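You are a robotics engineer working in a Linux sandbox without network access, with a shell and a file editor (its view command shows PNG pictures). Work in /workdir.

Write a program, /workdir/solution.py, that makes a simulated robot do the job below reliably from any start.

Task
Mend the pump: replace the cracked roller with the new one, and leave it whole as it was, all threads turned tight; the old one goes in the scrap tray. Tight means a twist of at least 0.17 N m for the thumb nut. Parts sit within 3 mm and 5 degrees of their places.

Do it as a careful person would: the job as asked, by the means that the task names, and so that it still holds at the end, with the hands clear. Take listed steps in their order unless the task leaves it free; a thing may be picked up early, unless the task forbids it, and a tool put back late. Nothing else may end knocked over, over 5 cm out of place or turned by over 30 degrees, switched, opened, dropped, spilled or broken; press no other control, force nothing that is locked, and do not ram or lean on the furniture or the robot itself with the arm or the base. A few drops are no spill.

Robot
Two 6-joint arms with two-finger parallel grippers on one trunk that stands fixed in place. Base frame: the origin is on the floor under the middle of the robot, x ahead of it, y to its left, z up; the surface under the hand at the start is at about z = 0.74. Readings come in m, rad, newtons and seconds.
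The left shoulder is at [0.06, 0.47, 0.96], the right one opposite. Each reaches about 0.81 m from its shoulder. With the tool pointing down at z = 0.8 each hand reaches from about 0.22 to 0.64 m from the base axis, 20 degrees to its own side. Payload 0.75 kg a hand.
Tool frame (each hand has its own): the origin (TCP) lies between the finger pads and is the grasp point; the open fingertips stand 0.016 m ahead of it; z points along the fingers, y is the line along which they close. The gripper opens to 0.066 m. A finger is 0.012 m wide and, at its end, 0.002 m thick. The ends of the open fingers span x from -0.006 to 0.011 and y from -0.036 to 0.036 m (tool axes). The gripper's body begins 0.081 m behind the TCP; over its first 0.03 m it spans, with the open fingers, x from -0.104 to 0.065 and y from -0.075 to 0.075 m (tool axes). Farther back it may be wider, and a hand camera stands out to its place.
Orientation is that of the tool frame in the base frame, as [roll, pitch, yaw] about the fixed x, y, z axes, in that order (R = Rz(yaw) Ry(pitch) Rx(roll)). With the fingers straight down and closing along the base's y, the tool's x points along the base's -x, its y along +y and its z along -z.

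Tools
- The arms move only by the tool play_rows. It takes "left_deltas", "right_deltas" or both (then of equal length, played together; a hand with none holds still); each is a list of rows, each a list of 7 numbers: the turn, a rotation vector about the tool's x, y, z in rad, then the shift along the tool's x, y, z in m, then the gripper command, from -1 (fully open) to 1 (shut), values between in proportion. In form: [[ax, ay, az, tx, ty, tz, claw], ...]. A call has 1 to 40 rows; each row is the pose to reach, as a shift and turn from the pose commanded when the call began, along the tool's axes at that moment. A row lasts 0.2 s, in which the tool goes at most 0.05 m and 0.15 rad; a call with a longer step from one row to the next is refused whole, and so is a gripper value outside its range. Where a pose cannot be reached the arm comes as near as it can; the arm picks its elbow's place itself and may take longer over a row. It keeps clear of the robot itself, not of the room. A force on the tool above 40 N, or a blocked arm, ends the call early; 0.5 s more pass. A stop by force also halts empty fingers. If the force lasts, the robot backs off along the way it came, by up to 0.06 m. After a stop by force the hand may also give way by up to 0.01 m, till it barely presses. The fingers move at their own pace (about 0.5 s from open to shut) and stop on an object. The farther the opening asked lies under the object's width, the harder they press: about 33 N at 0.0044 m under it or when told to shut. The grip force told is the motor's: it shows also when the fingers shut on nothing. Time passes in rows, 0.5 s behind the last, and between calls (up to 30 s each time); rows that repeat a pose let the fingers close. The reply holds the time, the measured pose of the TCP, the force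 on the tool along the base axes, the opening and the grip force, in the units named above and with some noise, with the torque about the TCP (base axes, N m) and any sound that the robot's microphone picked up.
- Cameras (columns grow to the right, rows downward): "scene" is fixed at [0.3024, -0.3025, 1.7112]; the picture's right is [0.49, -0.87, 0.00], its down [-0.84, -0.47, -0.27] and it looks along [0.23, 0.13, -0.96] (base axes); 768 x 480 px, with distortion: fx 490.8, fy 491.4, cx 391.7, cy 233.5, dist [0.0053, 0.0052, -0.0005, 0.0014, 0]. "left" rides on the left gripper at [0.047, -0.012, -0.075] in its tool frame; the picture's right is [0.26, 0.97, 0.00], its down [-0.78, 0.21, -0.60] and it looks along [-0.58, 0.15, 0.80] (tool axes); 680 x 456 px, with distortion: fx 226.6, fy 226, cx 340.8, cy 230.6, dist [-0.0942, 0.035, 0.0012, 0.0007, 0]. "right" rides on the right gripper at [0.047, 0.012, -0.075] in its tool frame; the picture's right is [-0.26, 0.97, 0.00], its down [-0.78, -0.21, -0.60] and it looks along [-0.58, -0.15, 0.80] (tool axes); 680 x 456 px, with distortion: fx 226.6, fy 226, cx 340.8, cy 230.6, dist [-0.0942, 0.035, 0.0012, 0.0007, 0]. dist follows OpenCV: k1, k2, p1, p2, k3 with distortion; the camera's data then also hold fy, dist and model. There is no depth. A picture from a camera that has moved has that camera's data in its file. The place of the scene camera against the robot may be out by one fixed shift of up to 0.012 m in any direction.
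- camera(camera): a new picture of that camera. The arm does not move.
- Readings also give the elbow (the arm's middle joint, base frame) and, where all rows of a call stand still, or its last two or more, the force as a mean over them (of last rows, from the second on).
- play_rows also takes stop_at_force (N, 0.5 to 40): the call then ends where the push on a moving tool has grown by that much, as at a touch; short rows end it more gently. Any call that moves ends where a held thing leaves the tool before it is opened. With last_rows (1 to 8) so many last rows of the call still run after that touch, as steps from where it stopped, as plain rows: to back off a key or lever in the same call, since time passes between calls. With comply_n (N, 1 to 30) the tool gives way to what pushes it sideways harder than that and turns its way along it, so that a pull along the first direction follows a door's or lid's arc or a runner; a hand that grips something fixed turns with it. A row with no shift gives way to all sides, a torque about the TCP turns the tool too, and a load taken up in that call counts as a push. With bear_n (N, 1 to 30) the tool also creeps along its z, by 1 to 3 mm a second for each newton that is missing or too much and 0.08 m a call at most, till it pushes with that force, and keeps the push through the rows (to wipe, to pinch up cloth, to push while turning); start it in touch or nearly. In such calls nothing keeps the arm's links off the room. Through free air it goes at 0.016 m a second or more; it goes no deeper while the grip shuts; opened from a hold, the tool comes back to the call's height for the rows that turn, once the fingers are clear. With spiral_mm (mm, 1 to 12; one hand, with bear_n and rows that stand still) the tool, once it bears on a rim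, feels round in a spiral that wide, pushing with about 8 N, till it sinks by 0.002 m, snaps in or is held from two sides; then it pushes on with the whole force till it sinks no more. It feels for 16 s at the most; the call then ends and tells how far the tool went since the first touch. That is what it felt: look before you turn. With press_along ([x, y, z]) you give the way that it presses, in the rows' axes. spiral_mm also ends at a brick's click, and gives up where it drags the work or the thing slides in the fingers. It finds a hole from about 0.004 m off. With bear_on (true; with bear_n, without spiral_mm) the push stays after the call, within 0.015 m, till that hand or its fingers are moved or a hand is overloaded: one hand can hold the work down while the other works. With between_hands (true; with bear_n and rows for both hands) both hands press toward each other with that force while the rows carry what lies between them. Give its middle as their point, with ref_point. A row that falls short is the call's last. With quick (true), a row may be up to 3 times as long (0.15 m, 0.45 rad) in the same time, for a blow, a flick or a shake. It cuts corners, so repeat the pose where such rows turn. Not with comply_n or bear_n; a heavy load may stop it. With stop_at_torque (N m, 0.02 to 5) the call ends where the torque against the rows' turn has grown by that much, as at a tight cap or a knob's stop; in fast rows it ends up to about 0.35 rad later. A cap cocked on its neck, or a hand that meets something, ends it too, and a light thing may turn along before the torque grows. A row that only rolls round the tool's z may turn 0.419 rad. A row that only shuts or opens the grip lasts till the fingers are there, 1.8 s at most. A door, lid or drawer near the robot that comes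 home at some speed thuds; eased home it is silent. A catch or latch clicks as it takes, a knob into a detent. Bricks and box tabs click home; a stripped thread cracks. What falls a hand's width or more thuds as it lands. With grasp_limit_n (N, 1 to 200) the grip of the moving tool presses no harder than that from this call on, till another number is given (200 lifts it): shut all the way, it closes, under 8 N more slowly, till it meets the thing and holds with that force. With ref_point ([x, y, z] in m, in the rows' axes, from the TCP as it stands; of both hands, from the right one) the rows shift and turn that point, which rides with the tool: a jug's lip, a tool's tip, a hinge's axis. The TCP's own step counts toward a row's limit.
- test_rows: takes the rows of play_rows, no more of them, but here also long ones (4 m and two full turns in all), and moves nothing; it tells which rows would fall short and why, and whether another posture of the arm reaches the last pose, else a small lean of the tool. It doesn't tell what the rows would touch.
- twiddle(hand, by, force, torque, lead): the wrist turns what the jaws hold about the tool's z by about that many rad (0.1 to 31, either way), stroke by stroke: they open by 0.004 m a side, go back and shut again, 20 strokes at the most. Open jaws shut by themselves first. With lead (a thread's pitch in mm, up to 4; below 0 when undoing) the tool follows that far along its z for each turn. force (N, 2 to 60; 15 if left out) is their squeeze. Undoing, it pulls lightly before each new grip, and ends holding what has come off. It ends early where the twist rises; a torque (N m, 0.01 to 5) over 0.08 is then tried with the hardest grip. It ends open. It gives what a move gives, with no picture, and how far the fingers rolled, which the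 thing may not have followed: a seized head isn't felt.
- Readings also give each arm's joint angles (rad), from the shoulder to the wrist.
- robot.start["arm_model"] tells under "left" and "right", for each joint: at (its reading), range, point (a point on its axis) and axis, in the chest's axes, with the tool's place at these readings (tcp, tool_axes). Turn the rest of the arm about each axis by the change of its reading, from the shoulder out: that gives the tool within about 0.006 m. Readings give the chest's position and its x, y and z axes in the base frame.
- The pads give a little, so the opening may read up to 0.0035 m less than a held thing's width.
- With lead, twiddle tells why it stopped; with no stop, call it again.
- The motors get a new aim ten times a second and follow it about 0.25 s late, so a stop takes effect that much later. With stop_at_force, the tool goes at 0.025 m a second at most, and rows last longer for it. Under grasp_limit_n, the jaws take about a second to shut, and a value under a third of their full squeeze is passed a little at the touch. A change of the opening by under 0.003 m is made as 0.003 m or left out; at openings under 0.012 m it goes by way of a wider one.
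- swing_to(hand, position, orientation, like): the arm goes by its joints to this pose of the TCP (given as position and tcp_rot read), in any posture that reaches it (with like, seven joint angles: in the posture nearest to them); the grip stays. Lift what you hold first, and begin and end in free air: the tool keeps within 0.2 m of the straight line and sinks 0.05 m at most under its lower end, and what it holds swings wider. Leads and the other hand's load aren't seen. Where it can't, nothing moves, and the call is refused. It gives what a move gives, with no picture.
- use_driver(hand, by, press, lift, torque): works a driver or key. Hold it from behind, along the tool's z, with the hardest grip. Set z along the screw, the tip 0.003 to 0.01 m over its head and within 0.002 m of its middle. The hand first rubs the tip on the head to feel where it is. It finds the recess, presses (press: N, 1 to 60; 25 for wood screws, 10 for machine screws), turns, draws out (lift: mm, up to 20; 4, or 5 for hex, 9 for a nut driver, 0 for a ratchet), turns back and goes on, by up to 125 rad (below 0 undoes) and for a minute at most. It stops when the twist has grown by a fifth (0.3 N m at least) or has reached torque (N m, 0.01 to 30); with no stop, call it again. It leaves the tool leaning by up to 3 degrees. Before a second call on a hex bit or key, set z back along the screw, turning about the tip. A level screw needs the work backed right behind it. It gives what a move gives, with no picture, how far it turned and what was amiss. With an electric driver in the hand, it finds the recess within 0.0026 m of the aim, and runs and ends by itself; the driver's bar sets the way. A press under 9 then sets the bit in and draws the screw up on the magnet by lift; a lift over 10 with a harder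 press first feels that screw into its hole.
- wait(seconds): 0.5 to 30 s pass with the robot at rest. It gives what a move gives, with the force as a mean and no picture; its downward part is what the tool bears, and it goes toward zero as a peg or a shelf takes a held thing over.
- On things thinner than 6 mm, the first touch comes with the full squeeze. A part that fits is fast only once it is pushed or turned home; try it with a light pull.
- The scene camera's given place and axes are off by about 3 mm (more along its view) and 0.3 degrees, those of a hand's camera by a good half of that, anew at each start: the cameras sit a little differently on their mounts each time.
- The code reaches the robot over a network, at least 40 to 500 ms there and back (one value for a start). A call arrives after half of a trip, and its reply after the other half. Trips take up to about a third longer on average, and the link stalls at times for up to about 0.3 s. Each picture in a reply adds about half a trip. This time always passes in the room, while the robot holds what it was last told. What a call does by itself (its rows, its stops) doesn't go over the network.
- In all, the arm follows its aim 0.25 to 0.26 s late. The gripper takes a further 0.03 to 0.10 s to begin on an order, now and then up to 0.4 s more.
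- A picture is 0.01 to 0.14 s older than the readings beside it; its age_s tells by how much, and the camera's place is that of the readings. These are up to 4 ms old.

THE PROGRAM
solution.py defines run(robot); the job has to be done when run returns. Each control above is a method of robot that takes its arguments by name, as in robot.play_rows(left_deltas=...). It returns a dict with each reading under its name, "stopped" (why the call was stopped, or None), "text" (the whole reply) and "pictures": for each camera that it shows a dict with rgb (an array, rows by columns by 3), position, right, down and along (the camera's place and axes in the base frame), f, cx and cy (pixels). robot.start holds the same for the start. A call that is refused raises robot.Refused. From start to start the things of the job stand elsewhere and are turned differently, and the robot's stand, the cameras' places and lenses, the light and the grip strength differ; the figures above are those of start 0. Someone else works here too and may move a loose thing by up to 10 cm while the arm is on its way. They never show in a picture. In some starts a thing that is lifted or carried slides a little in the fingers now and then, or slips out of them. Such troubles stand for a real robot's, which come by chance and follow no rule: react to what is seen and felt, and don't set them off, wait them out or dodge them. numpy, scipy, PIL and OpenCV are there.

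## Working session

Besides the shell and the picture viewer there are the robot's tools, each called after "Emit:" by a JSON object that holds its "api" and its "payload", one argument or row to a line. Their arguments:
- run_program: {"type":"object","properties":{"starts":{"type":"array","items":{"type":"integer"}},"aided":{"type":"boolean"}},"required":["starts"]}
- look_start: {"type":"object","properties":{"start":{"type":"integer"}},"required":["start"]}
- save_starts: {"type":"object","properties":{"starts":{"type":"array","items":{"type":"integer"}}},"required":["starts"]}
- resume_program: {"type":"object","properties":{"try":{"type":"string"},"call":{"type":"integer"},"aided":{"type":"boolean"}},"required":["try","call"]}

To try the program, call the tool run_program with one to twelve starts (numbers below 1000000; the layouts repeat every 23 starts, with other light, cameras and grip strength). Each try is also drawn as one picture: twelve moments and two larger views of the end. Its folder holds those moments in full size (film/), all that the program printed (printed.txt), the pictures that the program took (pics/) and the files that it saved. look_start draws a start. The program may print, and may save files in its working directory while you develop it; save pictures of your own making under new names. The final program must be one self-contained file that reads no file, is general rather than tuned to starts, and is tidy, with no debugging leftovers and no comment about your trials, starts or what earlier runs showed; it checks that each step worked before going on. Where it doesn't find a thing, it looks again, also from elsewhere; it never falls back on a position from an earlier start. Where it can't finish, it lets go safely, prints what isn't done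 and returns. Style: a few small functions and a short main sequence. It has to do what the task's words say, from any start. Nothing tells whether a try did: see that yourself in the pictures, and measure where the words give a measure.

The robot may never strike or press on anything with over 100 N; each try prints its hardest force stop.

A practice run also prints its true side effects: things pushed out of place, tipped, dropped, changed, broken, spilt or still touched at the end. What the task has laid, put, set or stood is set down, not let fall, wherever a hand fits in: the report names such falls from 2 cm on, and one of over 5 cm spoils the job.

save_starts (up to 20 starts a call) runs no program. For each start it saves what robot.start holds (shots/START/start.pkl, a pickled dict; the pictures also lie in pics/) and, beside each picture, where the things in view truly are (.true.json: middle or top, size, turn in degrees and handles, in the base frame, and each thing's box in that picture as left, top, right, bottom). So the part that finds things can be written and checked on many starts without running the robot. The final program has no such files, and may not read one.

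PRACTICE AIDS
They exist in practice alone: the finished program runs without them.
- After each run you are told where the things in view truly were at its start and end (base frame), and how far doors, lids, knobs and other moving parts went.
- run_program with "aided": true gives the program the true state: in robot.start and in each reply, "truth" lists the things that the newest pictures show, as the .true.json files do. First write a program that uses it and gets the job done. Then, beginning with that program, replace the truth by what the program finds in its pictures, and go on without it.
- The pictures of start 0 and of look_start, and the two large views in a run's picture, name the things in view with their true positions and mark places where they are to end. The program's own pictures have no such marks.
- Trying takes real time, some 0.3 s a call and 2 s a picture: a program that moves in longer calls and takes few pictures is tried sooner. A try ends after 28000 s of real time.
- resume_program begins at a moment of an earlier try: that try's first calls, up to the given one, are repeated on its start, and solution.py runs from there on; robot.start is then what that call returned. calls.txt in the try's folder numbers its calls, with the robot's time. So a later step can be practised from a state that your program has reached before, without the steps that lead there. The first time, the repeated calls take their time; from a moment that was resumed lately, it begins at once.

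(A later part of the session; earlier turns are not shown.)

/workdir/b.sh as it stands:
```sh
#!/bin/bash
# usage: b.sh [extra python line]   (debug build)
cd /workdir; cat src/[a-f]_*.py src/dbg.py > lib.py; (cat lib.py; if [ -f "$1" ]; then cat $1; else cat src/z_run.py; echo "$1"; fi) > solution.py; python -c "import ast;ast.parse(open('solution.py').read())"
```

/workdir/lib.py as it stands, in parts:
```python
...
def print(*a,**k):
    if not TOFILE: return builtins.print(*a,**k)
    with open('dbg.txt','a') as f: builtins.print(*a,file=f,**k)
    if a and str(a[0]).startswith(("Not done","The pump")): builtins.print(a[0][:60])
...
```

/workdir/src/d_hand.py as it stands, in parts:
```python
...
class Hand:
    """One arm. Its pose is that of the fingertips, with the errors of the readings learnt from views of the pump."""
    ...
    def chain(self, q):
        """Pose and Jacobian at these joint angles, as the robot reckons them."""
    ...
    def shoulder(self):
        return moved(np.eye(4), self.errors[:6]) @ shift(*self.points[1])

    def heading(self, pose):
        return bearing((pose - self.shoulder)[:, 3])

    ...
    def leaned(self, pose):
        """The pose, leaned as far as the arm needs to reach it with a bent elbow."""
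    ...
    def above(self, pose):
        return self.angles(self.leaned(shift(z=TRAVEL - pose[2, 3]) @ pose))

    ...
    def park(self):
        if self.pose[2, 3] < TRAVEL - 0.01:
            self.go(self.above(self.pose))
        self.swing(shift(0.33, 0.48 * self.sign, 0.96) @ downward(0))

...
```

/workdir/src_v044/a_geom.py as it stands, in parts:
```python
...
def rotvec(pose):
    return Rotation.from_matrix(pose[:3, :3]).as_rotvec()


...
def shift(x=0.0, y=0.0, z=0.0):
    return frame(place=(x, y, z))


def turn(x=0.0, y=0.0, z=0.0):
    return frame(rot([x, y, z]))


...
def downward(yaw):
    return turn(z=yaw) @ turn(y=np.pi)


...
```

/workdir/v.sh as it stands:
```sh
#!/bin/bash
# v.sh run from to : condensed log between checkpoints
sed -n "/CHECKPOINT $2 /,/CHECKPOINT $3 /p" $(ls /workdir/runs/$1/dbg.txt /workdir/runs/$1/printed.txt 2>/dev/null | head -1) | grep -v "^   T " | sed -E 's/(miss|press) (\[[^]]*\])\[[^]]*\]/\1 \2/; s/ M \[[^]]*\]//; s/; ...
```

```bash
cd /workdir && cat src/e_job.py
```

```text
# ---------------------------------------------------------------- the job

TRIES = 5  # at each step
GENTLE, SEATED = 10, 0.15  # the grip that spins a nut, and the twist that no free nut needs
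TIGHT, LOOSE, PITCH = 0.111, 0.117, 0.001  # a nut's heights on the pump, and its way in one turn
LOOKOUTS = [np.array([x, side * y, TABLE]) for side in (1, -1)
            for x, y in ((0.26, 0.05), (0.42, 0.2), (0.6, 0.15), (0.6, 0.35), (0.42, 0.4), (0.26, 0.25))]


class Part(Thing):
    """A loose part of the pump, which comes free `rise` above its seat.

    The fingers take it `hold` above its foot, and at its seat up to `play` rad off square (0: it is not round)."""

    def __init__(self, name, shape, tone, sides, seat, rise, hold, play):
        super().__init__(name, shape, tone, sides)
        self.seat, self.rise, self.hold, self.play = shift(seat[0] / 1000, 0, seat[1]), rise, hold, play

    def grasp(self, hand, pose, yaw=0.0, lean=0.0):
        """The tool's pose in the part's frame, to take it from above as it stands or lies at `pose`."""
        hold, play, square = (self.hold, self.play, 0) if upright(pose) else (self.height / 2, 0, np.pi / 2)
        off = wrap(hand.heading(pose) - bearing(pose[:, 0]) - square, np.pi)
        yaw += hand.heading(pose) - off + np.clip(off, -play, play)
        tool = hand.leaned(shift(*apply(pose, UP * hold)) @ downward(yaw) @ turn(y=-lean))
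        return inv(pose) @ tool @ shift(z=0.003 - 0.008 * tilt(tool))

    def span(self, held):
        """An opening that clears the part."""
        return min(np.ptp(apply(inv(held), self.shape[0][0])[:, 1]) + 0.013, OPEN)


class Bench:
    """What is known of the things on the table. One hand works at a time, while the other is parked."""

    def __init__(self, robot):
        self.robot = robot
        self.hands = [Hand(robot, "left"), Hand(robot, "right")]
        self.pump = Thing("pump", HOUSING, (-0.11, 0.22, -0.78))
        self.tray = Thing("scrap tray", TRAY, (0.89, 0.11, -0.75))
        self.board = Thing("spares board", BOARD, (-0.56, 0.15, -0.5))
        self.nuts = [Part("thumb nut", NUT, (-0.07, 0.19, -1.45), 4, (way * STUD_X, TIGHT), 0.006, 0.011, 2) for way in (1, -1)]
        self.cover = Part("cover", COVER, (-0.07, 0.07, -0.3), 1, (0, 0.075), 0.016, 0.044, 0)
        self.bridge = Part("bridge", BRIDGE, (0.57, -0.38, -0.8), 2, (0, 0.0944), 0.009, 0.007, 0)
        self.old = Part("cracked roller", ROLLER, (0.22, -0.3, -0.75), 2, (PIN_X, 0.066), 0.037, 0.021, 0.15)
        self.new = Part("new roller", ROLLER, (-0.03, 0.09, 0), 2, (PIN_X, 0.066), 0.037, 0.021, 0.15)
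        self.mounted = [self.old, self.bridge, self.cover, *self.nuts]
        self.things = [self.pump, self.tray, self.board, self.new, *self.mounted]
        self.pump_yaw = 0.0
        self.hand, self.load, self.held = self.hands[0], None, None  # held: the tool's pose in the load's frame

    def seat(self, part):
        return self.pump.pose @ part.seat

    def place(self, thing):
        return self.seat(thing) if thing in self.mounted else thing.pose

    def nearest(self, pose, wanted=None):
        """The hand for a place: the wanted one if it reaches there, else the nearer one."""
        if wanted and wanted.serves(pose):
            return wanted
        return min(self.hands, key=lambda hand: apart(hand.shoulder, pose))

    def use(self, hand):
        if hand is not self.hand:
            self.hand.park()
            self.hand = hand
        if not hand.calibrated and self.pump.pose is not None:
            self.face(self.pump.pose)
            self.sight()
            hand.calibrated = True

    def face(self, pose, yaw=0.0):
        """Bring the hand's camera over a place, or as near as it goes."""
        hand, reach = self.hand, np.interp(apart(self.hand.shoulder, pose), [0.27, 0.62, 0.78], [0.26, 0.61, 0.67])
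        place = apply(hand.shoulder @ turn(z=hand.heading(pose)), [reach, 0, 0])
        hand.width = hand.width if self.load else OPEN
        hand.go(hand.above(hand.pose), hand.above(shift(*place) @ downward(hand.heading(pose) + yaw)))

    def hiding(self, but=None):
        """The fingers and their load, which hide things from the hand's camera."""
        if self.load in (None, but):
            return self.hand.fingers()
        return self.hand.fingers() + placed(self.load.opaque, self.hand.pose @ inv(self.held), 30, False)

    def sight(self):
        """Look at the pump, and learn from it where the hand truly is, or else where the pump has slid to."""
        hand, likely = self.hand, self.pump.pose
        view, others, slack = hand.look(), self.hiding(), [0.01] * 3 + [0.05] * 3
        shapes = [sum((placed(part.opaque, part.seat, 5, False) for part in self.mounted), body) for body in (TOP, HOUSING)]
        fits = [view.fit(shape, likely, others, slack) for shape in shapes]
        for shape in shapes:
            if best(fits)[1] < 0.85:
                pose = view.search(shape, likely, others, 0.04, 0.002, np.linspace(-0.12, 0.12, 7))
                fits.append(view.fit(shape, pose, others, slack, WIDE))
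        pose, quality, information = best(fits)
        shape = shapes[[f[1] for f in fits].index(quality) % 2]; print('  ', np.round([f[1] for f in fits], 2), end='')  # DBG
        measured = likely @ inv(pose) @ hand.pose
        print('  sight', mm(gap(measured, hand.pose)), round(quality, 2), end=' '); quality < .9 and show(view, placed(shape, pose) + others, 'sight') is None  # DBG
        if quality < 0.65:
            raise Trouble("the pump is not where it was")
        lever = carry(shift(*-measured[:3, 3]) @ likely)
        if not hand.learn(measured, 4 * lever @ inv(information) @ lever.T + np.diag([1e-8] * 3 + [1e-6] * 3)):
            self.place_pump(pose)
        view.pose = hand.pose @ hand.mount
        return view

    def visit_pump(self, yaw=0.0):
        self.use(self.nearest(self.pump.pose))
        self.face(self.pump.pose, yaw)
        return self.sight()

    def place_pump(self, pose):
        """Take the pump to stand level at this pose, and the same way round as before."""
        self.pump_yaw += wrap(bearing(pose[:, 0]) - self.pump_yaw, np.pi)
        self.pump.pose = shift(*pose[:2, 3], TABLE) @ turn(z=self.pump_yaw)
        print('PUMP', mm(gap(self.pump.pose, shift())))  # DBG

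    def measure(self, part, view, likely):
        """Where a part is in a close view."""
        others = self.hiding(part)
        pose, quality, _ = view.fit(part.shape, likely, others, np.r_[[0.002] * 3, 0.01 + 0.03 * abs(likely[2, :3])])
        for start in (likely, view.search(part.shape, likely, others, 0.012, 0.001)):
            other, merit, _ = view.fit(part.shape, start, others, [0.004] * 3 + [0.1] * 3, WIDE)
            if merit > quality + 0.12:
                pose, quality = other, merit
        print('  measure', part.name, mm(gap(pose, likely)), round(quality, 2)); show(view, placed(part.shape, pose) + others, part.name[:3]); LOG.append((part.name, _N[0], view.raw, view.pose, likely, pose, others, self.robot.last.get('truth'), self.pump.pose))  # DBG
        if quality < (0.55 if part not in (self.load, *self.mounted) else 0.45 if part.opaque else 0.2):
            raise Trouble(f"the {part.name} is not where it should be")
        return pose

    def overview(self):
        self.hand.park()
        return View(self.robot.camera(camera="scene")["pictures"]["scene"])

    def close_view(self, pose):
        self.use(self.hand if self.load else self.nearest(pose, self.hand))
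        self.face(pose)
        return self.hand.look()

    def views(self, thing):
        """Ever more views in which a thing may show: where it was, where its colour shows, and all over the table."""
        if thing.pose is not None:
            yield self.close_view(thing.pose)
        overview = self.overview()
        if not isinstance(thing, Part):
            yield overview
        for place in overview.patches(thing) + LOOKOUTS:
            yield self.close_view(shift(*place))

    def spot(self, thing, view):
        """The thing's likeliest pose on the table in a view, and how well it fits there."""
        others = self.hiding() + ([] if thing is self.pump else placed(HOUSING, self.pump.pose, 10, False))
        places = [place for place in view.patches(thing)
                  if view.f * thing.radius > 7 * norm(place - view.pose[:3, 3]) and not self.is_twin(thing, shift(*place))]
        fits = [view.match(thing, place, others) for place in places]
        if isinstance(thing, Part):  # a fit from afar is never sure
            fits = [(pose, quality if apart(pose, view.pose) < 0.2 else min(quality, 0.7)) for pose, quality in fits]
        merit = lambda fit: fit[1] + (fit[1] > 0.7 and thing.pose is not None and apart(fit[0], thing.pose) < 0.02)
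        pose, quality = max(fits, key=merit, default=(None, 0))
        print(' find', thing.name, len(places), round(quality, 2), quality and mm(gap(pose, shift()))); show(view, quality and placed(thing.shape, pose) + others, 'find'); LOG.append(('find ' + thing.name, _N[0], view.raw, view.pose, None, pose, others, self.robot.last.get('truth'), self.pump.pose))  # DBG
        return pose, quality

    def is_twin(self, thing, pose):
        """Whether the other thumb nut, or the roller that stays, is known to be at this pose."""
        if thing in (self.old, self.new):
            return apart(self.pump.pose @ turn(z=np.pi) @ thing.seat, pose) < 0.015
        return thing in self.nuts and any(apart(self.place(nut), pose) < 0.015 for nut in self.nuts if nut is not thing)

    def find(self, thing):
        enough = 0.55 if thing in (self.tray, self.board) else 0.7
        for view in self.views(thing):
            pose, quality = self.spot(thing, view)
            if 0.45 < quality <= enough:
                pose, quality = self.spot(thing, self.close_view(pose))
            if quality > enough:
                thing.pose = pose
                return
        raise Trouble(f"the {thing.name} is nowhere to be seen")

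    def pump_is_there(self):
        try:
            self.visit_pump()
        except Trouble:
            self.pump.pose = None
        return self.pump.pose is not None

    def find_pump(self):
        if self.pump.pose is not None and self.pump_is_there():
            return
        for view in self.views(self.pump):
            pose, quality = self.spot(self.pump, view)
            if quality > 0.45:
                self.place_pump(self.hand.levelled(pose))
                if self.pump_is_there():
                    return
        raise Trouble("the pump is nowhere to be seen")

    def find_on_pump(self, part):
        """Where a part is on the pump, or None. Views from three sides tell its height too."""
        looks, pump = [], self.pump.pose
        for yaw in (0, 1.2, -1.2):
            view, back = self.visit_pump(yaw), pump @ inv(self.pump.pose)
            view.pose = back @ view.pose
            looks.append((view, placed(self.hiding(), back)))
            LOG.append(('survey ' + part.name, _N[0], view.raw, view.pose, part.seat, None, looks[-1][1], self.robot.last.get('truth'), pump))  # DBG
        for guesses in chain([[pump @ part.seat]], (view.perches(part, pump) for view, _ in looks)):
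            fits = [fit_all(part, guess, looks) for guess in guesses]
            pose, quality = max(fits, key=lambda fit: fit[1] - self.is_twin(part, fit[0]))
            print(' on pump', part.name, round(quality, 2), mm(gap(inv(pump) @ pose, shift()))); [show(v, placed(part.shape, pose) + o, 'on') for v, o in looks]  # DBG
            if quality > 0.65:
                return self.pump.pose @ inv(pump) @ pose

    def room(self, part, held):
        """How far the hand keeps from all other things when it reaches for a part."""
        points = apply(part.pose @ held, gripper_points(part.span(held)))
        hulls = [ConvexHull(solid[0]).equations for thing in self.things if thing not in (part, self.board)
                 and self.place(thing) is not None for solid in placed(thing.shape, self.place(thing)) if len(solid[0]) > 48]
        return min((points @ hull[:, :3].T + hull[:, 3]).max(1).min() for hull in hulls)

    def roomy_grasp(self, part):
        """The plainest grasp that has room, and that the arm can make."""
        hand, step = self.hand, np.pi / (6 if part.play and tilt(part.pose) < 0.7 else 2)

        def merit(choice):
            held = part.grasp(hand, part.pose, *choice)
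            return min(self.room(part, held), 0.003) - np.abs(choice) @ [0.001, 0.004] + hand.reaches(part.pose @ held)
        return part.grasp(hand, part.pose, *max(product(np.arange(-np.pi, 3, step), (0, 0.3, 0.55)), key=merit))

    def free_spot(self, part, hands, least_reach):
        """A place on the table with room for a part and the fingers, which all these hands reach."""
        places = BENCH[::5, ::5].reshape(-1, 3)
        away = lambda pose: norm(places[:, :2] - pose[:2, 3], axis=1)
        reach = np.array([away(hand.shoulder) for hand in hands])
        fit = (reach.min(0) > least_reach) & (reach.max(0) < 0.575) & (places[:, 0] > 0.235) & (abs(places[:, 1]) < 0.5)
        room = np.min([away(thing.pose) - thing.radius - part.radius - 0.04 * (thing is self.pump) for thing in self.things
                       if thing.pose is not None and thing not in (part, *self.mounted)], axis=0)
        merit = np.minimum(room, 0.05) - 0.1 * away(shift(0.33, 0.28 * np.mean([hand.sign for hand in hands])))
        merit += 2 * np.minimum(room, 0.02) + 1.5 * np.minimum(places[:, 0], 0.29)  # near the table's edge only if cramped
        return shift(*places[fit][merit[fit].argmax()])


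class Job(Bench):
    """The work. Each step raises Trouble if its check fails, and can be begun again after `recover`."""

    def check_hold(self, view):
        """See how the load sits in the fingers now. False if that does not show."""
        if self.hand.opening < EMPTY:
            raise Trouble(f"the {self.load.name} is not in the fingers")
        with suppress(Trouble):
            self.held = inv(self.measure(self.load, view, self.hand.pose @ inv(self.held))) @ self.hand.pose
            return True
        return False

    def reach_for(self, part, held):
        """Bring the open fingers round a part."""
        hand, mounted = self.hand, part in self.mounted
        hand.width = part.span(held)
        hand.hover((self.seat(part) if mounted else part.pose) @ held)
        view = self.sight() if mounted else hand.look()
        pose = self.seat(part) if mounted else self.measure(part, view, part.pose)
        part.pose = shift(z=max(TABLE - 0.001 - part.foot(pose), 0)) @ pose  # nothing lies under the table's top
        hand.settle(part.pose @ held, 0.001)

    def lift(self, part):
        """Grip a part and pull lightly. True if it comes free; if not, the hand eases back."""
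        hand = self.hand
        hand.grip(0)
        state(hand, 'gripped')  # DBG
< truncated lines 269-297 >
...):
        """Set the load down."""
        hand, part = self.hand, self.load
        hand.hover(pose @ self.held, 0.015)
        self.check_hold(hand.look())
        hand.slide(UP * (part.foot(pose) - part.foot(hand.pose @ inv(self.held)) - 0.004), free=False)
        state(hand, 'down'); print(mm(gap(hand.pose @ inv(self.held), pose)))  # DBG
        self.let_go()
        part.pose = self.measure(part, hand.look(), part.resting(part.pose))

    def least_reach(self, part, held=downward(0)):
        """How far out a part has to stand for the wrist to stay bent, when held thus or as its seat needs it."""
        lean = max(tilt(held), tilt(part.grasp(self.hand_for(part), self.seat(part))))
        return np.clip(0.19 + 0.7 * lean, 0.35, 0.53)

    def set_aside(self, *others):
        """Set the load on a free spot, in reach of other hands too. If it lies, its top points at the shoulder."""
        hand, part = self.hand, self.load
        rest = part.rest(part.pose)
        spot = self.free_spot(part, {hand, *others}, self.least_reach(part, self.held) if upright(rest) else 0.5)
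        back = (turn(z=0.4 * hand.sign) @ rest)[:, 2] if abs(rest[2, 2]) < 0.7 else (rest @ self.held)[:, 0]
        self.put(spot @ turn(z=hand.heading(spot) - bearing(-back)) @ rest)

    def tip_up(self, part):
        """Give a part a quarter turn: take it aslant, and set it down aslant with the wrist rolled half round."""
        middle, heading = shift(*apply(part.pose, UP * part.height / 2)), self.hand.heading(part.pose)
        off = wrap(heading - bearing(part.pose[:, 2]), np.pi) if tilt(part.pose) > 0.7 else 0
        self.take(part, inv(part.pose) @ middle @ downward(heading - off) @ turn(y=-0.8) @ shift(z=0.002))
        pose = middle @ downward(heading + 2.7 * self.hand.sign) @ turn(y=0.68) @ inv(self.held)
        self.put(shift(z=TABLE - part.foot(pose)) @ pose)

    def bring(self, part, hand):
        """See to it that a loose part stands upright in reach of a hand."""
        for again in range(5):
            if part.pose is not None:
                self.use(self.nearest(part.pose, hand))
            self.find(part)
            if upright(part.pose) and hand.serves(part.pose) and apart(hand.shoulder, part.pose) > self.least_reach(part) - 0.025:
                if again or self.room(part, part.grasp(hand, part.pose)) > 0.003:
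                    return
            self.use(self.nearest(part.pose, self.hand))
            self.square_up(part)
            self.take(part, self.roomy_grasp(part))
            self.set_aside(hand)
            if not upright(part.pose):
                self.tip_up(part)
        raise Trouble(f"the {part.name} does not stand in reach")

    def square_up(self, part, held=downward(0)):
        """Of the poses that an upright part's symmetry allows, choose the one that lets the hand face it."""
        if upright(part.pose):
            angle = self.hand.heading(part.pose) - bearing(-(part.pose @ held)[:, 0])
            part.pose = part.pose @ turn(z=angle if part.play else angle - wrap(angle, np.pi))

    def hand_for(self, part):
        """The hand that takes a part to where it belongs. Of two that are about as near, the one that has the part."""
        goal = self.tray.pose if part is self.old else self.seat(part) if part in self.nuts else self.pump.pose
        return min(self.hands, key=lambda hand: apart(hand.shoulder, goal) + 0.05 * apart(hand.shoulder, self.place(part)))

    def fetch(self, part, goal):
        """Get a part into the hand that serves its goal, held as that goal needs it."""
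        hand = self.hand_for(part)
        if part in self.mounted:
            self.use(self.nearest(self.pump.pose))
            self.take(part, part.grasp(self.hand, self.seat(part)))
            if self.hand is hand:
                return
            self.set_aside(hand)
        self.bring(part, hand)
        self.use(hand)
        held = part.grasp(hand, goal)
        self.square_up(part, held)
        self.take(part, held)

    def press_home(self, part):
        """Lower the load onto its seat, ever more firmly where it sticks once it is in. True if it gets there."""
        hand, push, before = self.hand, 0.003, 1
        while push < 0.02:
            miss = gap(self.seat(part), hand.pose @ inv(self.held))
            left = -miss[2]
            print('  press', mm(miss), hand.force)  # DBG
            if left > before - 0.001:
                if left < 0.0025:
                    self.check_hold(self.sight())
                    return (hand.pose @ inv(self.held) - self.seat(part))[2, 3] < 0.003
                if left > part.rise - 0.003:
                    break
                push += 0.005
            before = left
            try:
                hand.slide(np.r_[miss[:2], -min(left, 0.009) - push], free=False)
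            except Trouble:
                break
        return False

    def mount(self, part):
        if part in self.mounted:
            return
        self.fetch(part, self.seat(part))
        hand = self.hand
        hand.hover(self.seat(part) @ self.held, part.rise + 0.014)
        for k in range(8):
            if not self.check_hold(self.sight()):
                raise Trouble(f"the {part.name} sits askew in the fingers")
            home = self.seat(part) @ self.held
            way = apply(turn(z=2.4 * k), [0.0005 * np.sqrt(k), 0, part.rise + 0.005])
            hand.go(hand.offset(hand.angles(home), way), speed=0.04)
            hand.settle(shift(*way) @ home, 0.0005)
            if self.press_home(part):
                break
            hand.slide(UP * (home[2, 3] - hand.pose[2, 3] + part.rise + 0.013), free=False)
        else:
            raise Trouble(f"the {part.name} does not go onto its seat")
        self.mounted.append(part)
        self.let_go()
        view = self.sight()
        if not self.seated(part, self.measure(part, view, self.seat(part))):
            raise Trouble(f"the {part.name} does not sit as it should")

    def seated(self, part, pose):
        """Whether a part at this pose is on its seat; a nut's is anywhere along its thread."""
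        off, height = inv(self.seat(part)) @ pose, pose[2, 3] - TABLE
        if part in self.nuts:
            off[2, 3] = height - np.clip(height, TIGHT, LOOSE)
        return norm(off[:3, 3]) < 0.0028 and tilt(off) < 0.08 and upright(off)

    def set_to(self, nut):
        """Bring the fingers round a nut on the pump. Gives the widest sweep that the arm has there."""
        self.use(self.nearest(self.seat(nut)))
        self.reach_for(nut, nut.grasp(self.hand, self.seat(nut)))
        return self.hand.take_stance()

    def stroke(self, nut, sweep, force):
        """Swing back with open fingers, grip the nut and turn it from -sweep to sweep. Gives the twist at the end."""
        hand, hold, height = self.hand, UP * 0.0075, nut.seat[2, 3] - PITCH * sweep / np.pi
        hand.wind(apply(nut.pose, hold), -sweep, 0.036)
        with suppress(Trouble):
            nut.pose = self.measure(nut, hand.look(), shift(*nut.pose[:3, 3]))
        miss = apply(nut.pose, hold) - hand.pose[:3, 3]
        print('    miss', mm(np.r_[miss, 0, 0, 0]))  # DBG
        if norm(miss[:2]) > 0.0025 or abs(miss[2]) > 0.004:
            hand.settle(shift(*miss) @ hand.pose, 0.002, 0.0035)
        nut.seat[2, 3] = min(nut.seat[2, 3], height)  # the safe guess, should the stroke be cut short
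        hand.wind(hand.pose[:3, 3], sweep, 0, force)
        state(hand, f'stroke {sweep:.2f} twist {hand.twist:.2f}'); print([(o['centre'][2], o['yaw']) for o in LOG[-1][7] or [] if 'nut' in o['name'] and norm(o['centre'] - nut.pose[:3, 3]) < .03])  # DBG
        if hand.opening < 0.018:
            raise Trouble("the fingers lost the thumb nut")
        nut.seat[2, 3] = np.clip(height, TIGHT, LOOSE)
        return hand.twist

    def unscrew(self, nut):
        """Spin a nut up to just short of its thread's end, then turn on and pull by turns till it comes off."""
        widest = self.set_to(nut)
        left = (LOOSE - nut.seat[2, 3]) / PITCH * np.pi - 0.65
        if left > 0:
            self.stroke(nut, -0.4, HARD)
            for _ in range(count := int(left / widest) + 1):
                self.stroke(nut, -left / count, GENTLE)
        for _ in range(10):
            self.stroke(nut, -min(0.7, widest), GENTLE)
            if self.lift(nut):
                return self.hand.rise()
        self.leave(nut)
        raise Trouble("the thumb nut does not come off")

    def tighten(self, nut):
        """Spin a nut down, then feel for its seat in short strokes, and go on till the twist has been firm."""
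        widest = self.set_to(nut)
        twist, firmness = self.stroke(nut, 0.25, HARD), 0
        most = 0.12 if self.hand.stance is None else 0.08  # that one stroke counts: a leaning hand feels less surely
        while twist < SEATED and (left := (nut.seat[2, 3] - TIGHT) / PITCH * np.pi) > 0.9:
            self.stroke(nut, min(left - 0.6, widest), GENTLE)
        for _ in range(30):
            twist = self.stroke(nut, 0.1 if twist > SEATED else 0.25, HARD)
            firmness += np.clip(twist - SEATED, 0, most)
            if firmness > 0.21:
                return self.leave(nut)
        self.leave(nut)
        raise Trouble("the thumb nut does not get tight")

    def fasten(self, nut):
        if nut not in self.mounted:
            nut.seat[2, 3] = LOOSE
        self.mount(nut)
        self.tighten(nut)

    def leave(self, nut):
        """Draw the fingers off a nut, and check that it has come as far as it was turned."""
        hand = self.hand
        hand.wind(hand.pose[:3, 3], 0, 0.038)
        hand.slide(UP * 0.035)
        height = self.measure(nut, self.sight(), self.seat(nut))[2, 3] - TABLE
        hand.rise()
        if abs(height - nut.seat[2, 3]) > 0.0025:
            nut.seat[2, 3] = np.clip(height - PITCH, TIGHT, LOOSE)
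            raise Trouble("the thumb nut has not followed the fingers")

    def look_round(self):
        for hand in self.hands:
            hand.park()
            hand.see_fingers()
        self.find_pump()
        self.find(self.tray)
        with suppress(Trouble):
            self.find(self.board)
        self.new.pose = self.board.pose

    def lay_ready(self):
        self.find(self.new)
        self.bring(self.new, self.hand_for(self.new))

    def take_off(self, part):
        if part not in self.mounted:
            return self.find(part)
        if part in self.nuts:
            self.unscrew(part)
        else:
            self.fetch(part, self.seat(part))
        self.set_aside()

    def spot_crack(self):
        """The cracked roller is the one that has gone brown."""
        tops = np.array([disc(7.5, 94, x) for x in (-PIN_X, PIN_X)])
        brown = np.median(self.visit_pump().tones(apply(self.pump.pose, tops)) @ [1, -1, 0], axis=1)
        print('brown', brown)  # DBG
        if not brown.min() < min(brown.max() - 0.3, 0.5):
            raise Trouble("the rollers cannot be told apart")
        way = np.sign(brown[1] - brown[0])
        self.old.seat[0, 3] = way * PIN_X / 1000
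        self.new.seat = self.old.seat @ shift(-way * 0.0007)  # its rim has to get past the tube

    def in_tray(self, part):
        self.find(self.tray)
        self.find(part)
        middle = apply(inv(self.tray.pose) @ part.pose, UP * part.height / 2)
        return (abs(middle) < [0.06, 0.045, 0.03]).all()

    def scrap(self, part):
        if part in self.mounted or not self.in_tray(part):
            self.fetch(part, self.tray.pose)
            self.find(self.tray)
            spot = shift(*self.tray.pose[:2, 3], TABLE + 0.004)
            self.put(spot @ turn(z=self.hand.heading(spot) - bearing(-self.held[:, 0])))

    def recover(self):
        """Come clear with empty fingers, whatever was going on."""
        hand, part = self.hand, self.load
        if part:
            hand.grip(0)
        if part and hand.opening < EMPTY:
            part.pose, self.load = hand.pose @ inv(self.held), None
        if not self.load:
            hand.grip(min(hand.opening + 0.012, max(hand.width, 0.037)))
        if hand.pose[2, 3] < TRAVEL - 0.02:
            hand.slide(UP * 0.04, free=False)
        hand.rise()
        if self.load:
            self.set_aside()

    def grope(self, part):
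        """Feel for the cover's handle on the pump, since a clear thing does not show there. Gives its pose, or None."""
        hand, held = self.hand, part.grasp(self.hand, self.seat(part))
        hand.width = 0.036
        hand.hover(self.seat(part) @ held, 0.035)
        self.sight()
        hand.settle(shift(z=0.02) @ self.seat(part) @ held, 0.002)
        for hand.width in (0.036, 0.036, 0.036, 0.036, 0.028, 0.02, 0):
            hand.slide(-UP * min(gap(hand.pose, self.seat(part) @ held)[2], 0.005), free=False)
            state(hand, 'grope')  # DBG
        return hand.pose @ inv(held) if hand.opening > EMPTY else None

    def clear_pump(self, part):
        """See whether a part is on its seat. If it lies on the pump in any other way, take it off."""
        pose = self.find_on_pump(part) if part.opaque else self.grope(part)
        if part in self.mounted:
            self.mounted.remove(part)
        if pose is None:
            return
        part.pose = pose
        if not part.opaque:
            self.lift(part)
        elif self.seated(part, pose):
            return self.mounted.append(part)
        else:
            self.square_up(part)
            self.take(part, self.roomy_grasp(part))
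        self.set_aside()

    def review(self, part=None):
        """Look what has become of the pump, and of a part that was last seen on or over it."""
        self.find_pump()
        if part and self.place(part) is not None and apart(self.place(part), self.pump.pose) < 0.15:
            self.clear_pump(part)

    def attempt(self, step, *part):
        for again in range(TRIES):
            try:
                if again:
                    self.recover()
                    self.review(*part)
                step(*part)
                return True
            except (Trouble, self.robot.Refused) as trouble:
                print(f"Trouble: {trouble}.")
                state(self.hand, 'trouble'); truth(self.robot)  # DBG
        return False

    def steps(self):
        yield "find the pump and the scrap tray", self.look_round
        yield "lay the new roller ready", self.lay_ready
        for part in (*self.nuts, self.cover, self.bridge):
            yield f"take off the {part.name}", self.take_off, part
        yield "tell which roller is cracked", self.spot_crack
        yield "put it in the scrap tray", self.scrap, self.old
        for part in (self.new, self.bridge, self.cover):
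            yield f"mount the {part.name}", self.mount, part
        for nut in self.nuts:
            yield "screw a thumb nut on tight", self.fasten, nut
        yield "check the scrap tray", self.scrap, self.old
```

```bash
cd /workdir && sed -n 262,302p src/e_job.py; ./v.sh 050_start2319 8 9 | head -120
```

```text
        hand.settle(part.pose @ held, 0.001)

    def lift(self, part):
        """Grip a part and pull lightly. True if it comes free; if not, the hand eases back."""
        hand = self.hand
        hand.grip(0)
        state(hand, 'gripped')  # DBG
        gripped, risen = hand.pose, 0
        for pull in (0.014, 0.018, 0.022, 0.026):
            with suppress(Trouble):  # the joints' friction alone can cause a stop
                hand.slide(UP * (part.rise + pull - risen), free=False)
            risen = hand.pose[2, 3] - gripped[2, 3]
            state(hand, f'  risen {risen:.4f}')  # DBG
            if hand.opening < EMPTY or not 0.004 < risen < part.rise + 0.006:
                break
        if hand.opening > EMPTY and risen < part.rise + 0.002:
            hand.slide(-UP * (abs(risen) + 0.001), free=False)
            return False
        if part in self.mounted:
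            self.mounted.remove(part)
        self.load, self.held = part, inv(part.pose) @ gripped
        self.check_hold(hand.look())
        return True

    def take(self, part, held):
        self.reach_for(part, held)
        if not self.lift(part):
            raise Trouble(f"the {part.name} does not come free")

    def let_go(self):
        hand, part = self.hand, self.load
        part.pose, self.load = hand.pose @ inv(self.held), None
        hand.grip(part.span(self.held))
        hand.slide(UP * 0.03)

    def put(self, pose):
        """Set the load down."""
        hand, part = self.hand, self.load
        hand.hover(pose @ self.held, 0.015)
        self.check_hold(hand.look())
        hand.slide(UP * (part.foot(pose) - part.foot(hand.pose @ inv(self.held)) - 0.004), free=False)

== CHECKPOINT 8 call 175 t 441.4
 find new roller 1 0.93 [240.8 66.3 738.8][-0. -0. 75.8]
Trouble: the place is out of reach.
trouble t 453.4 p [240.7 65.7 787.7] op 0.0347 F [-3.9 -14.5 2.5] gf 0.2 ["right hand out of reach, approached as far as the arm can: row 10 (row 10: the arm would meet the robot's body; short by 0.007 m and 0.0 rad)"]
 [0.99 0.99] sight [-0. -0. -0.2][0. -0.1 -0. ] 0.99 chi 0
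 find new roller 1 0.88 [240.9 65.8 739.1][-0. 0. 76.]
Trouble: the place is out of reach.
trouble t 474.2 p [241.4 66.9 789.7] op 0.0347 F [2.2 4.4 5. ] gf 0.2 ["right hand out of reach, approached as far as the arm can: row 10 (row 10: the arm would meet the robot's body; short by 0.006 m and 0.0 rad)"]
 [0.99 0.99] sight [-0.2 -0.5 -0.1][0.1 -0. -0. ] 0.99 chi 0
 find new roller 2 0.88 [240.8 66.1 738.2][-0. 0. 151.4]
Trouble: the place is out of reach.
trouble t 495.8 p [240.5 67.3 790.2] op 0.0347 F [0.6 0.8 3.6] gf 0.0 ["right hand out of reach, approached as far as the arm can: row 10 (row 10: the arm would meet the robot's body; short by 0.006 m and 0.0 rad)"]
 [0.98 0.98] sight [0.3 -0.1 0.1][0.1 0. 0.1] 0.98 chi 0
 find new roller 1 0.98 [241. 65.9 738.6][-0. 0. 165.4]
Trouble: the place is out of reach.
trouble t 516.9 p [240.2 66.8 791.4] op 0.0347 F [2.5 5.7 5.2] gf 0.1 ["right hand out of reach, approached as far as the arm can: row 10 (row 10: the arm would meet the robot's body; short by 0.009 m and 0.0 rad)"]
 [0.99 0.99] sight [-0.9 0.4 -0.1][0.2 0.3 -0. ] 0.99 chi 2
 find new roller 2 0.93 [239.3 66. 738.5][-0. -0. 108.6]
Trouble: the place is out of reach.
trouble t 537.2 p [239.2 67. 792.5] op 0.0347 F [2. 4. 4.6] gf 0.0 ["right hand out of reach, approached as far as the arm can: row 10 (row 10: the arm would meet the robot's body; short by 0.009 m and 0.0 rad)"]
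Not done: mount the new roller; mount the bridge; mount the cover; screw a thumb nut on tight; screw a thumb nut on tight; check the scrap tray.
```

```bash
cd /workdir && ls runs/050_start2319; tail -30 runs/050_start2319/calls.txt | cut -c1-400; cat src/dbg.py; cat t51.py
```

```text
calls.txt
ck_1.pkl
ck_2.pkl
ck_3.pkl
ck_4.pkl
ck_5.pkl
ck_6.pkl
ck_7.pkl
ck_8.pkl
d001_fingers.jpg
d002_fingers.jpg
d003_find.jpg
d004_sight.jpg
d005_find.jpg
d006_find.jpg
d007_find.jpg
d008_find.jpg
d009_find.jpg
d010_new.jpg
d011_new.jpg
d012_new.jpg
d013_new.jpg
d014_find.jpg
d015_thu.jpg
d016_thu.jpg
d017_thu.jpg
d018_thu.jpg
d019_thu.jpg
d020_thu.jpg
d021_thu.jpg
d022_thu.jpg
d023_thu.jpg
d024_thu.jpg
d025_thu.jpg
d026_thu.jpg
d027_thu.jpg
d028_thu.jpg
d029_thu.jpg
d030_thu.jpg
d031_thu.jpg
d032_thu.jpg
d033_thu.jpg
d034_thu.jpg
d035_thu.jpg
d036_thu.jpg
d037_thu.jpg
d038_thu.jpg
d039_cov.jpg
d040_cov.jpg
d041_cov.jpg
d042_bri.jpg
d043_bri.jpg
d044_bri.jpg
d045_cra.jpg
d046_find.jpg
d047_cra.jpg
d048_cra.jpg
d049_find.jpg
d050_find.jpg
d051_find.jpg
d052_find.jpg
d053_find.jpg
dbg.txt
film
film.png
log.pkl
moves.pkl
pics
printed.txt
solution.py
190 482.1 s play_rows
191 483.2 s swing_to
192 487.6 s play_rows
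193 488.0 s camera
194 491.7 s play_rows
195 492.1 s camera
196 495.8 s play_rows
197 497.5 s play_rows
198 500.5 s play_rows
199 503.2 s play_rows
200 504.4 s swing_to
201 508.8 s play_rows
202 509.2 s camera
203 512.9 s play_rows
204 513.3 s camera
205 516.9 s play_rows
206 518.7 s play_rows
207 521.6 s play_rows
208 524.3 s play_rows
209 525.5 s swing_to
210 529.0 s play_rows
211 529.5 s camera
212 533.1 s play_rows
213 533.5 s camera
214 537.2 s play_rows
215 539.0 s play_rows
216 541.9 s play_rows
217 544.7 s play_rows
218 545.8 s swing_to
219 548.4 s swing_to
import pickle
np.set_printoptions(suppress=True,linewidth=200,precision=4)
_N=[0]
def mm(e): return str(np.round(np.array(e[:3])*1e3,1))+str(np.round(np.degrees(e[3:]),1))
def show(view,shape,tag,k=2):
    im=(255*(np.clip(cv2.resize(view.image[...,::-1],None,fx=k,fy=k,interpolation=cv2.INTER_CUBIC),0,255)/255.)**0.7).astype(np.uint8)
    if shape:
        for p in (view.pixels(flat(view.outline(shape)[0]))+.5)*k-.5: cv2.circle(im,tuple(np.rint(p).astype(int)),1,(0,255,0),-1)
    _N[0]+=1
    if tag: cv2.imwrite(f'd{_N[0]:03d}_{tag}.jpg',im)
    return im
def truth(robot,names=None):
    if 'truth' not in robot.start: return
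    r=robot.camera(camera='scene')
    for o in r.get('truth',[]):
        if 'centre' in o and (names is None or any(n in o['name'] for n in names)): print('   T',o['name'],o['centre'],o['yaw'],o['tilt'],end=';')
    print()
def extra(r): return [l for l in r['text'].split('\n') if not l.startswith(('left_','right_','chest'))]
def state(h,tag=''): print(tag,'t',h.reply['clock'],'p',np.round(h.pose[:3,3]*1e3,1),'op',h.opening,'F',h.force,'M',h.moment,'gf',h.reply[h.side+'_finger_force'],[l for l in extra(h.reply)[1:] if 'joints allow' not in l])
def heading(h,p): return bearing(np.array(p[:2])-h.points[1][:2])
def pump_truth(t):
    T={o['name']:o for o in t}; c=T['pump cover']['centre']
    return shift(c[0],c[1],0.74)@turn(z=np.radians(T['pump cover']['yaw']))
class Counting:
    def __init__(s,robot,n=0): TOFILE.append(1); s._r,s.n,s.start,s.Refused=robot,n,robot.start,robot.Refused
    def __getattr__(s,name):
        f=getattr(s._r,name)
        def call(**kw):
            if name=='play_rows' and DROP and DROP[0].load is DROP[1]:
                key=next(k for k in kw if 'deltas' in k); rows=np.array(kw[key])
                way=np.cumsum(norm(np.diff(np.r_[np.zeros((1,3)),rows[:,3:6]],axis=0),axis=1))
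                if way[-1]>DROP[2]:
                    k=np.searchsorted(way,DROP[2]); rows=rows[:k+3]; rows[k:,6]=1-2*(DROP[0].hand.opening+.012)/OPEN
                    print('! DROP',DROP[1].name); DROP.clear()
                    f(**{key:rows.tolist()}); r=f(**{key:[[0]*6+[1]]*3}); s.n+=2; s.last=r
                    return {**r,'stopped':'injected drop'}
                DROP[2]-=way[-1]
            r=f(**kw); s.n+=1; s.last=r
            return r
        return call
LOG=[]
DROP=[]
RESUME=None
STOP=99
MOVES=[]
import io
class _P(pickle.Pickler):
    def persistent_id(s,o):
        if isinstance(o,Counting): return 'robot'
        if isinstance(o,type) and o.__name__ in ('Job','Hand','Part','View','Thing'): return o.__name__
class _U(pickle.Unpickler):
    def persistent_load(s,i): return s.robot if i=='robot' else globals()[i]
def dump(o,path):
    with open(path,'wb') as f: _P(f).dump(o)
def load(path,robot=None):
    u=_U(open(path,'rb')); u.robot=robot; return u.load()
def checkpoint(job,name):
    dump((job,job.robot.n),f'ck_{name}.pkl')
    print('== CHECKPOINT',name,'call',job.robot.n,'t',job.hand.reply['clock'])
def restore(robot,path):
    r=Counting(robot); job,r.n=load(path,r); r.last=robot.start
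    job.cover.shape=COVER
    return job

import builtins,os
def print(*a,**k):
    if not TOFILE: return builtins.print(*a,**k)
    with open('dbg.txt','a') as f: builtins.print(*a,file=f,**k)
    if a and str(a[0]).startswith(("Not done","The pump")): builtins.print(a[0][:60])
TOFILE=[]
from t7 import *
class R:
    Refused=Exception
for s in range(23):
    R.start=pickle.load(open(f'shots/{s}/start.pkl','rb')); T=things(s); job=Job(R); job.pump.pose=pump_truth(T.values())
    P=lambda n:next((shift(*v['centre'][:2],TABLE) for k,v in T.items() if n in k),shift(.55,.6,TABLE))
    job.tray.pose=P('tray'); job.board.pose=P('board'); job.new.pose=P('new roller')
    L=pickle.load(open('v/lay.pkl','rb'))
    if s in L: job.tray.pose=L[s][0]
    out=f"{s} pump {job.pump.pose[:2,3].round(2)} r {[round(apart(h.shoulder,job.pump.pose),2) for h in job.hands]} tray r {[round(apart(h.shoulder,job.tray.pose),2) for h in job.hands]} new r {apart(job.hands[0].shoulder,job.new.pose):.2f}".replace('np.float64','')
    part=job.new
    part.pose=job.free_spot(part,set(job.hands),.5); out+=f' spot {part.pose[:2,3].round(2)} room'
    for h in job.hands:
        held=part.grasp(h,job.seat(part) if h is job.hand_for(part) else part.pose); job.hand=h; job.square_up(part,held)
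        out+=f' {job.room(part,held):.3f}'
    h=job.hands[0]; middle=shift(*apply(part.pose,UP*.011)); hd=h.heading(part.pose)
    for tool in (middle@downward(hd)@turn(y=-.8),middle@downward(hd+2.7)@turn(y=.68)):
        out+=f' {job.room(part,inv(part.pose)@tool):.3f}'
    print(out)
```

```bash
cd /workdir && cat src/a_geom.py && cat > e26.py <<'EOF'
import re
def run(robot):
    hands=[Hand(robot,'left'),Hand(robot,'right')]
    for h in hands: h.park()
    for h in hands:
        print(h.side,'shoulder',h.shoulder[:3,3])
        for y in (0.25,0.15,0.05,0.0,-0.04,-0.08,-0.12):
            for z,lean,yaw in ((0.75,0,0),(0.75,0,1.5),(0.75,0,-1.5),(0.75,0.8,0),(0.85,0,0)):
                xs=np.arange(0.32,0.17,-0.005)
                poses=[]
                for x in xs:
                    p=shift(x,y*h.sign,z); poses.append(h.leaned(p@downward(h.heading(p)+yaw)@turn(y=-lean)))
                first=h.chain(h.above(poses[0]))[0]
                steps=[h.TIPS@inv(h.aim)@a@inv(h.TIPS) for a in [first]+poses]
                try:
                    r=robot.test_rows(**{h.side+'_deltas':[[*rotvec(s),*s[:3,3],-1] for s in steps]})
                except robot.Refused as e:
                    print('refused',e); continue
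                m=re.findall(r'row (\d+): ([^;]*)',r['text'])
                if y==0.05 and lean==0 and yaw==0 and z==.75: print(r['text'][:600])
                print(y,z,lean,yaw,[(round(float(xs[int(k)-2]),3),w[:40]) for k,w in m[:1]])
EOF
./b.sh e26.py
```

```text
"""Mend the dosing pump: thumb nuts, cover and bridge off, the cracked roller into the scrap tray, the new one in,
and all back on, with the nuts tight.

Things are found by their colours and measured by fitting their outlines to the pictures. Each look at the pump also
corrects the readings of the arm that looks. `Job.steps` lists the work.
"""

from contextlib import suppress
from itertools import chain, product

import cv2
import numpy as np
from numpy.linalg import inv, norm
from scipy.spatial import ConvexHull
from scipy.spatial.transform import Rotation

TABLE, TRAVEL = 0.74, 0.93  # heights of the table, and of the fingertips on longer ways
OPEN, EMPTY, HARD = 0.066, 0.006, 200  # widest opening, opening that holds nothing, and no limit on the grip
UP = np.array([0.0, 0.0, 1.0])


class Trouble(Exception):
    """A step did not work."""


# ---------------------------------------------------------------- geometry

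def rot(vector):
    return Rotation.from_rotvec(vector).as_matrix()


def rotvec(pose):
    return Rotation.from_matrix(pose[:3, :3]).as_rotvec()


def frame(axes=np.eye(3), place=(0, 0, 0)):
    pose = np.eye(4)
    pose[:3, :3], pose[:3, 3] = axes, place
    return pose


def shift(x=0.0, y=0.0, z=0.0):
    return frame(place=(x, y, z))


def turn(x=0.0, y=0.0, z=0.0):
    return frame(rot([x, y, z]))


def apply(pose, points):
    return np.asarray(points) @ pose[:3, :3].T + pose[:3, 3]


def gap(a, b):
    """Shift and turn that lead from pose b to pose a."""
    return np.r_[a[:3, 3] - b[:3, 3], rotvec(a[:3, :3] @ b[:3, :3].T)]


def moved(pose, step):
    return frame(rot(step[3:]) @ pose[:3, :3], pose[:3, 3] + step[:3])


def unit(vectors):
    return vectors / (norm(vectors, axis=-1, keepdims=True) + 1e-12)


def bearing(vector):
    return np.arctan2(vector[1], vector[0])


def wrap(angle, period=2 * np.pi):
    return (angle + period / 2) % period - period / 2


def tilt(pose):
    return np.arccos(min(1.0, abs(pose[2, 2])))


def upright(pose):
    return pose[2, 2] > 0.7


def apart(a, b):
    """Level distance between two poses."""
    return norm(a[:2, 3] - b[:2, 3])


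def downward(yaw):
    return turn(z=yaw) @ turn(y=np.pi)


def carry(pose):
    """Turns a small shift and turn of a frame, on its own axes, into the same motion told at the origin."""
    axes = pose[:3, :3]
    return np.block([[axes, np.cross(pose[:3, 3], axes.T).T], [np.zeros((3, 3)), axes]])
```

Emit:
{"api": "run_program", "payload": {
  "starts": [2319],
  "aided": true
}}

```text
start 2319: the program ran to its end; ended at 35 s after 72 calls; force stops 0; side effects: none; picture: runs/051_start2319/film.png
truly, at the start (base frame, m): dosing pump housing middle [0.355, -0.016, 0.801], turned -140.0 degrees; pump roller middle [0.372, -0.01, 0.82], turned -140.0 degrees; new roller middle [0.578, 0.222, 0.762], turned 91.0 degrees; roller bridge middle [0.359, -0.021, 0.84], turned -140.0 degrees; pump cover middle [0.359, -0.021, 0.841], turned -140.0 degrees; thumb nut middle [0.406, 0.018, 0.86], turned -140.0 degrees; thumb nut middle [0.312, -0.06, 0.86], turned -140.0 degrees; cracked roller middle [0.345, -0.032, 0.82], turned -140.0 degrees; scrap tray top [0.549, -0.264, 0.744], turned -88.0 degrees; doser spares board middle [0.53, 0.239, 0.75], turned -78.0 degrees; scrap tray middle [0.549, -0.264, 0.752], turned -88.0 degrees
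truly, at the end (base frame, m): dosing pump housing middle [0.355, -0.016, 0.801], turned -140.0 degrees; new roller middle [0.578, 0.222, 0.762], turned 91.0 degrees; roller bridge middle [0.359, -0.021, 0.84], turned -140.0 degrees; pump cover middle [0.359, -0.021, 0.841], turned -140.0 degrees; thumb nut middle [0.406, 0.018, 0.86], turned -140.0 degrees; thumb nut middle [0.312, -0.06, 0.86], turned -140.0 degrees; cracked roller middle [0.345, -0.032, 0.82], turned -140.0 degrees; scrap tray top [0.549, -0.264, 0.744], turned -88.0 degrees; scrap tray middle [0.549, -0.264, 0.752], turned -88.0 degrees; doser spares board middle [0.53, 0.239, 0.75], turned -78.0 degrees
bot's body")]
-0.08 0.85 0 0 []
-0.12 0.75 0 0 [(0.255, "the arm would meet the robot's body")]
-0.12 0.75 0 1.5 [(0.23, "the arm would meet the robot's body")]
-0.12 0.75 0 -1.5 [(0.22, "the arm would meet the robot's body")]
-0.12 0.75 0.8 0 [(0.275, "the arm would meet the robot's body")]
-0.12 0.85 0 0 []
right shoulder [ 0.0601 -0.4701  0.9602]
0.25 0.75 0 0 [(0.235, "the arm would meet the robot's body")]
0.25 0.75 0 1.5 [(0.235, "the arm would meet the robot's body")]
0.25 0.75 0 -1.5 [(0.23, "the arm would meet the robot's body")]
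0.25 0.75 0.8 0 [(0.29, "the arm would meet the robot's body")]
0.25 0.85 0 0 []
0.15 0.75 0 0 [(0.24, "the arm would meet the robot's body")]
0.15 0.75 0 1.5 [(0.225, "the arm would meet the robot's body")]
0.15 0.75 0 -1.5 [(0.22, "the arm would meet the robot's body")]
0.15 0.75 0.8 0 [(0.285, "the arm would meet the robot's body")]
0.15 0.85 0 0 []
right hand would fall short: row 17, 18, 19, 20, 21, 22, 23, 24, 25, 26, 27, 28, 29, 30, 31 (row 17: the arm would meet the robot's body; short by 0.003 m and 0.0 rad; no clear posture reaches the last pose from here)
0.05 0.75 0 0 [(0.245, "the arm would meet the robot's body")]
0.05 0.75 0 1.5 [(0.225, "the arm would meet the robot's body")]
0.05 0.75 0 -1.5 [(0.225, "the arm would meet the robot's body")]
0.05 0.75 0.8 0 [(0.28, "the arm would meet the robot's body")]
0.05 0.85 0 0 []
0.0 0.75 0 0 [(0.245, "the arm would meet the robot's body")]
0.0 0.75 0 1.5 [(0.22, "the arm would meet the robot's body")]
0.0 0.75 0 -1.5 [(0.225, "the arm would meet the robot's body")]
0.0 0.75 0.8 0 [(0.28, "the arm would meet the robot's body")]
0.0 0.85 0 0 []
-0.04 0.75 0 0 [(0.245, "the arm would meet the robot's body")]
-0.04 0.75 0 1.5 [(0.22, "the arm would meet the robot's body")]
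-0.04 0.75 0 -1.5 [(0.225, "the arm would meet the robot's body")]
-0.04 0.75 0.8 0 [(0.275, "the arm would meet the robot's body")]
-0.04 0.85 0 0 []
-0.08 0.75 0 0 [(0.25, "the arm would meet the robot's body")]
-0.08 0.75 0 1.5 [(0.22, "the arm would meet the robot's body")]
-0.08 0.75 0 -1.5 [(0.225, "the arm would meet the robot's body")]
-0.08 0.75 0.8 0 [(0.275, "the arm would meet the robot's body")]
-0.08 0.85 0 0 []
-0.12 0.75 0 0 [(0.255, "the arm would meet the robot's body")]
-0.12 0.75 0 1.5 [(0.22, "the arm would meet the robot's body")]
-0.12 0.75 0 -1.5 [(0.23, "the arm would meet the robot's body")]
-0.12 0.75 0.8 0 [(0.275, "the arm would meet the robot's body")]
-0.12 0.85 0 0 []
```

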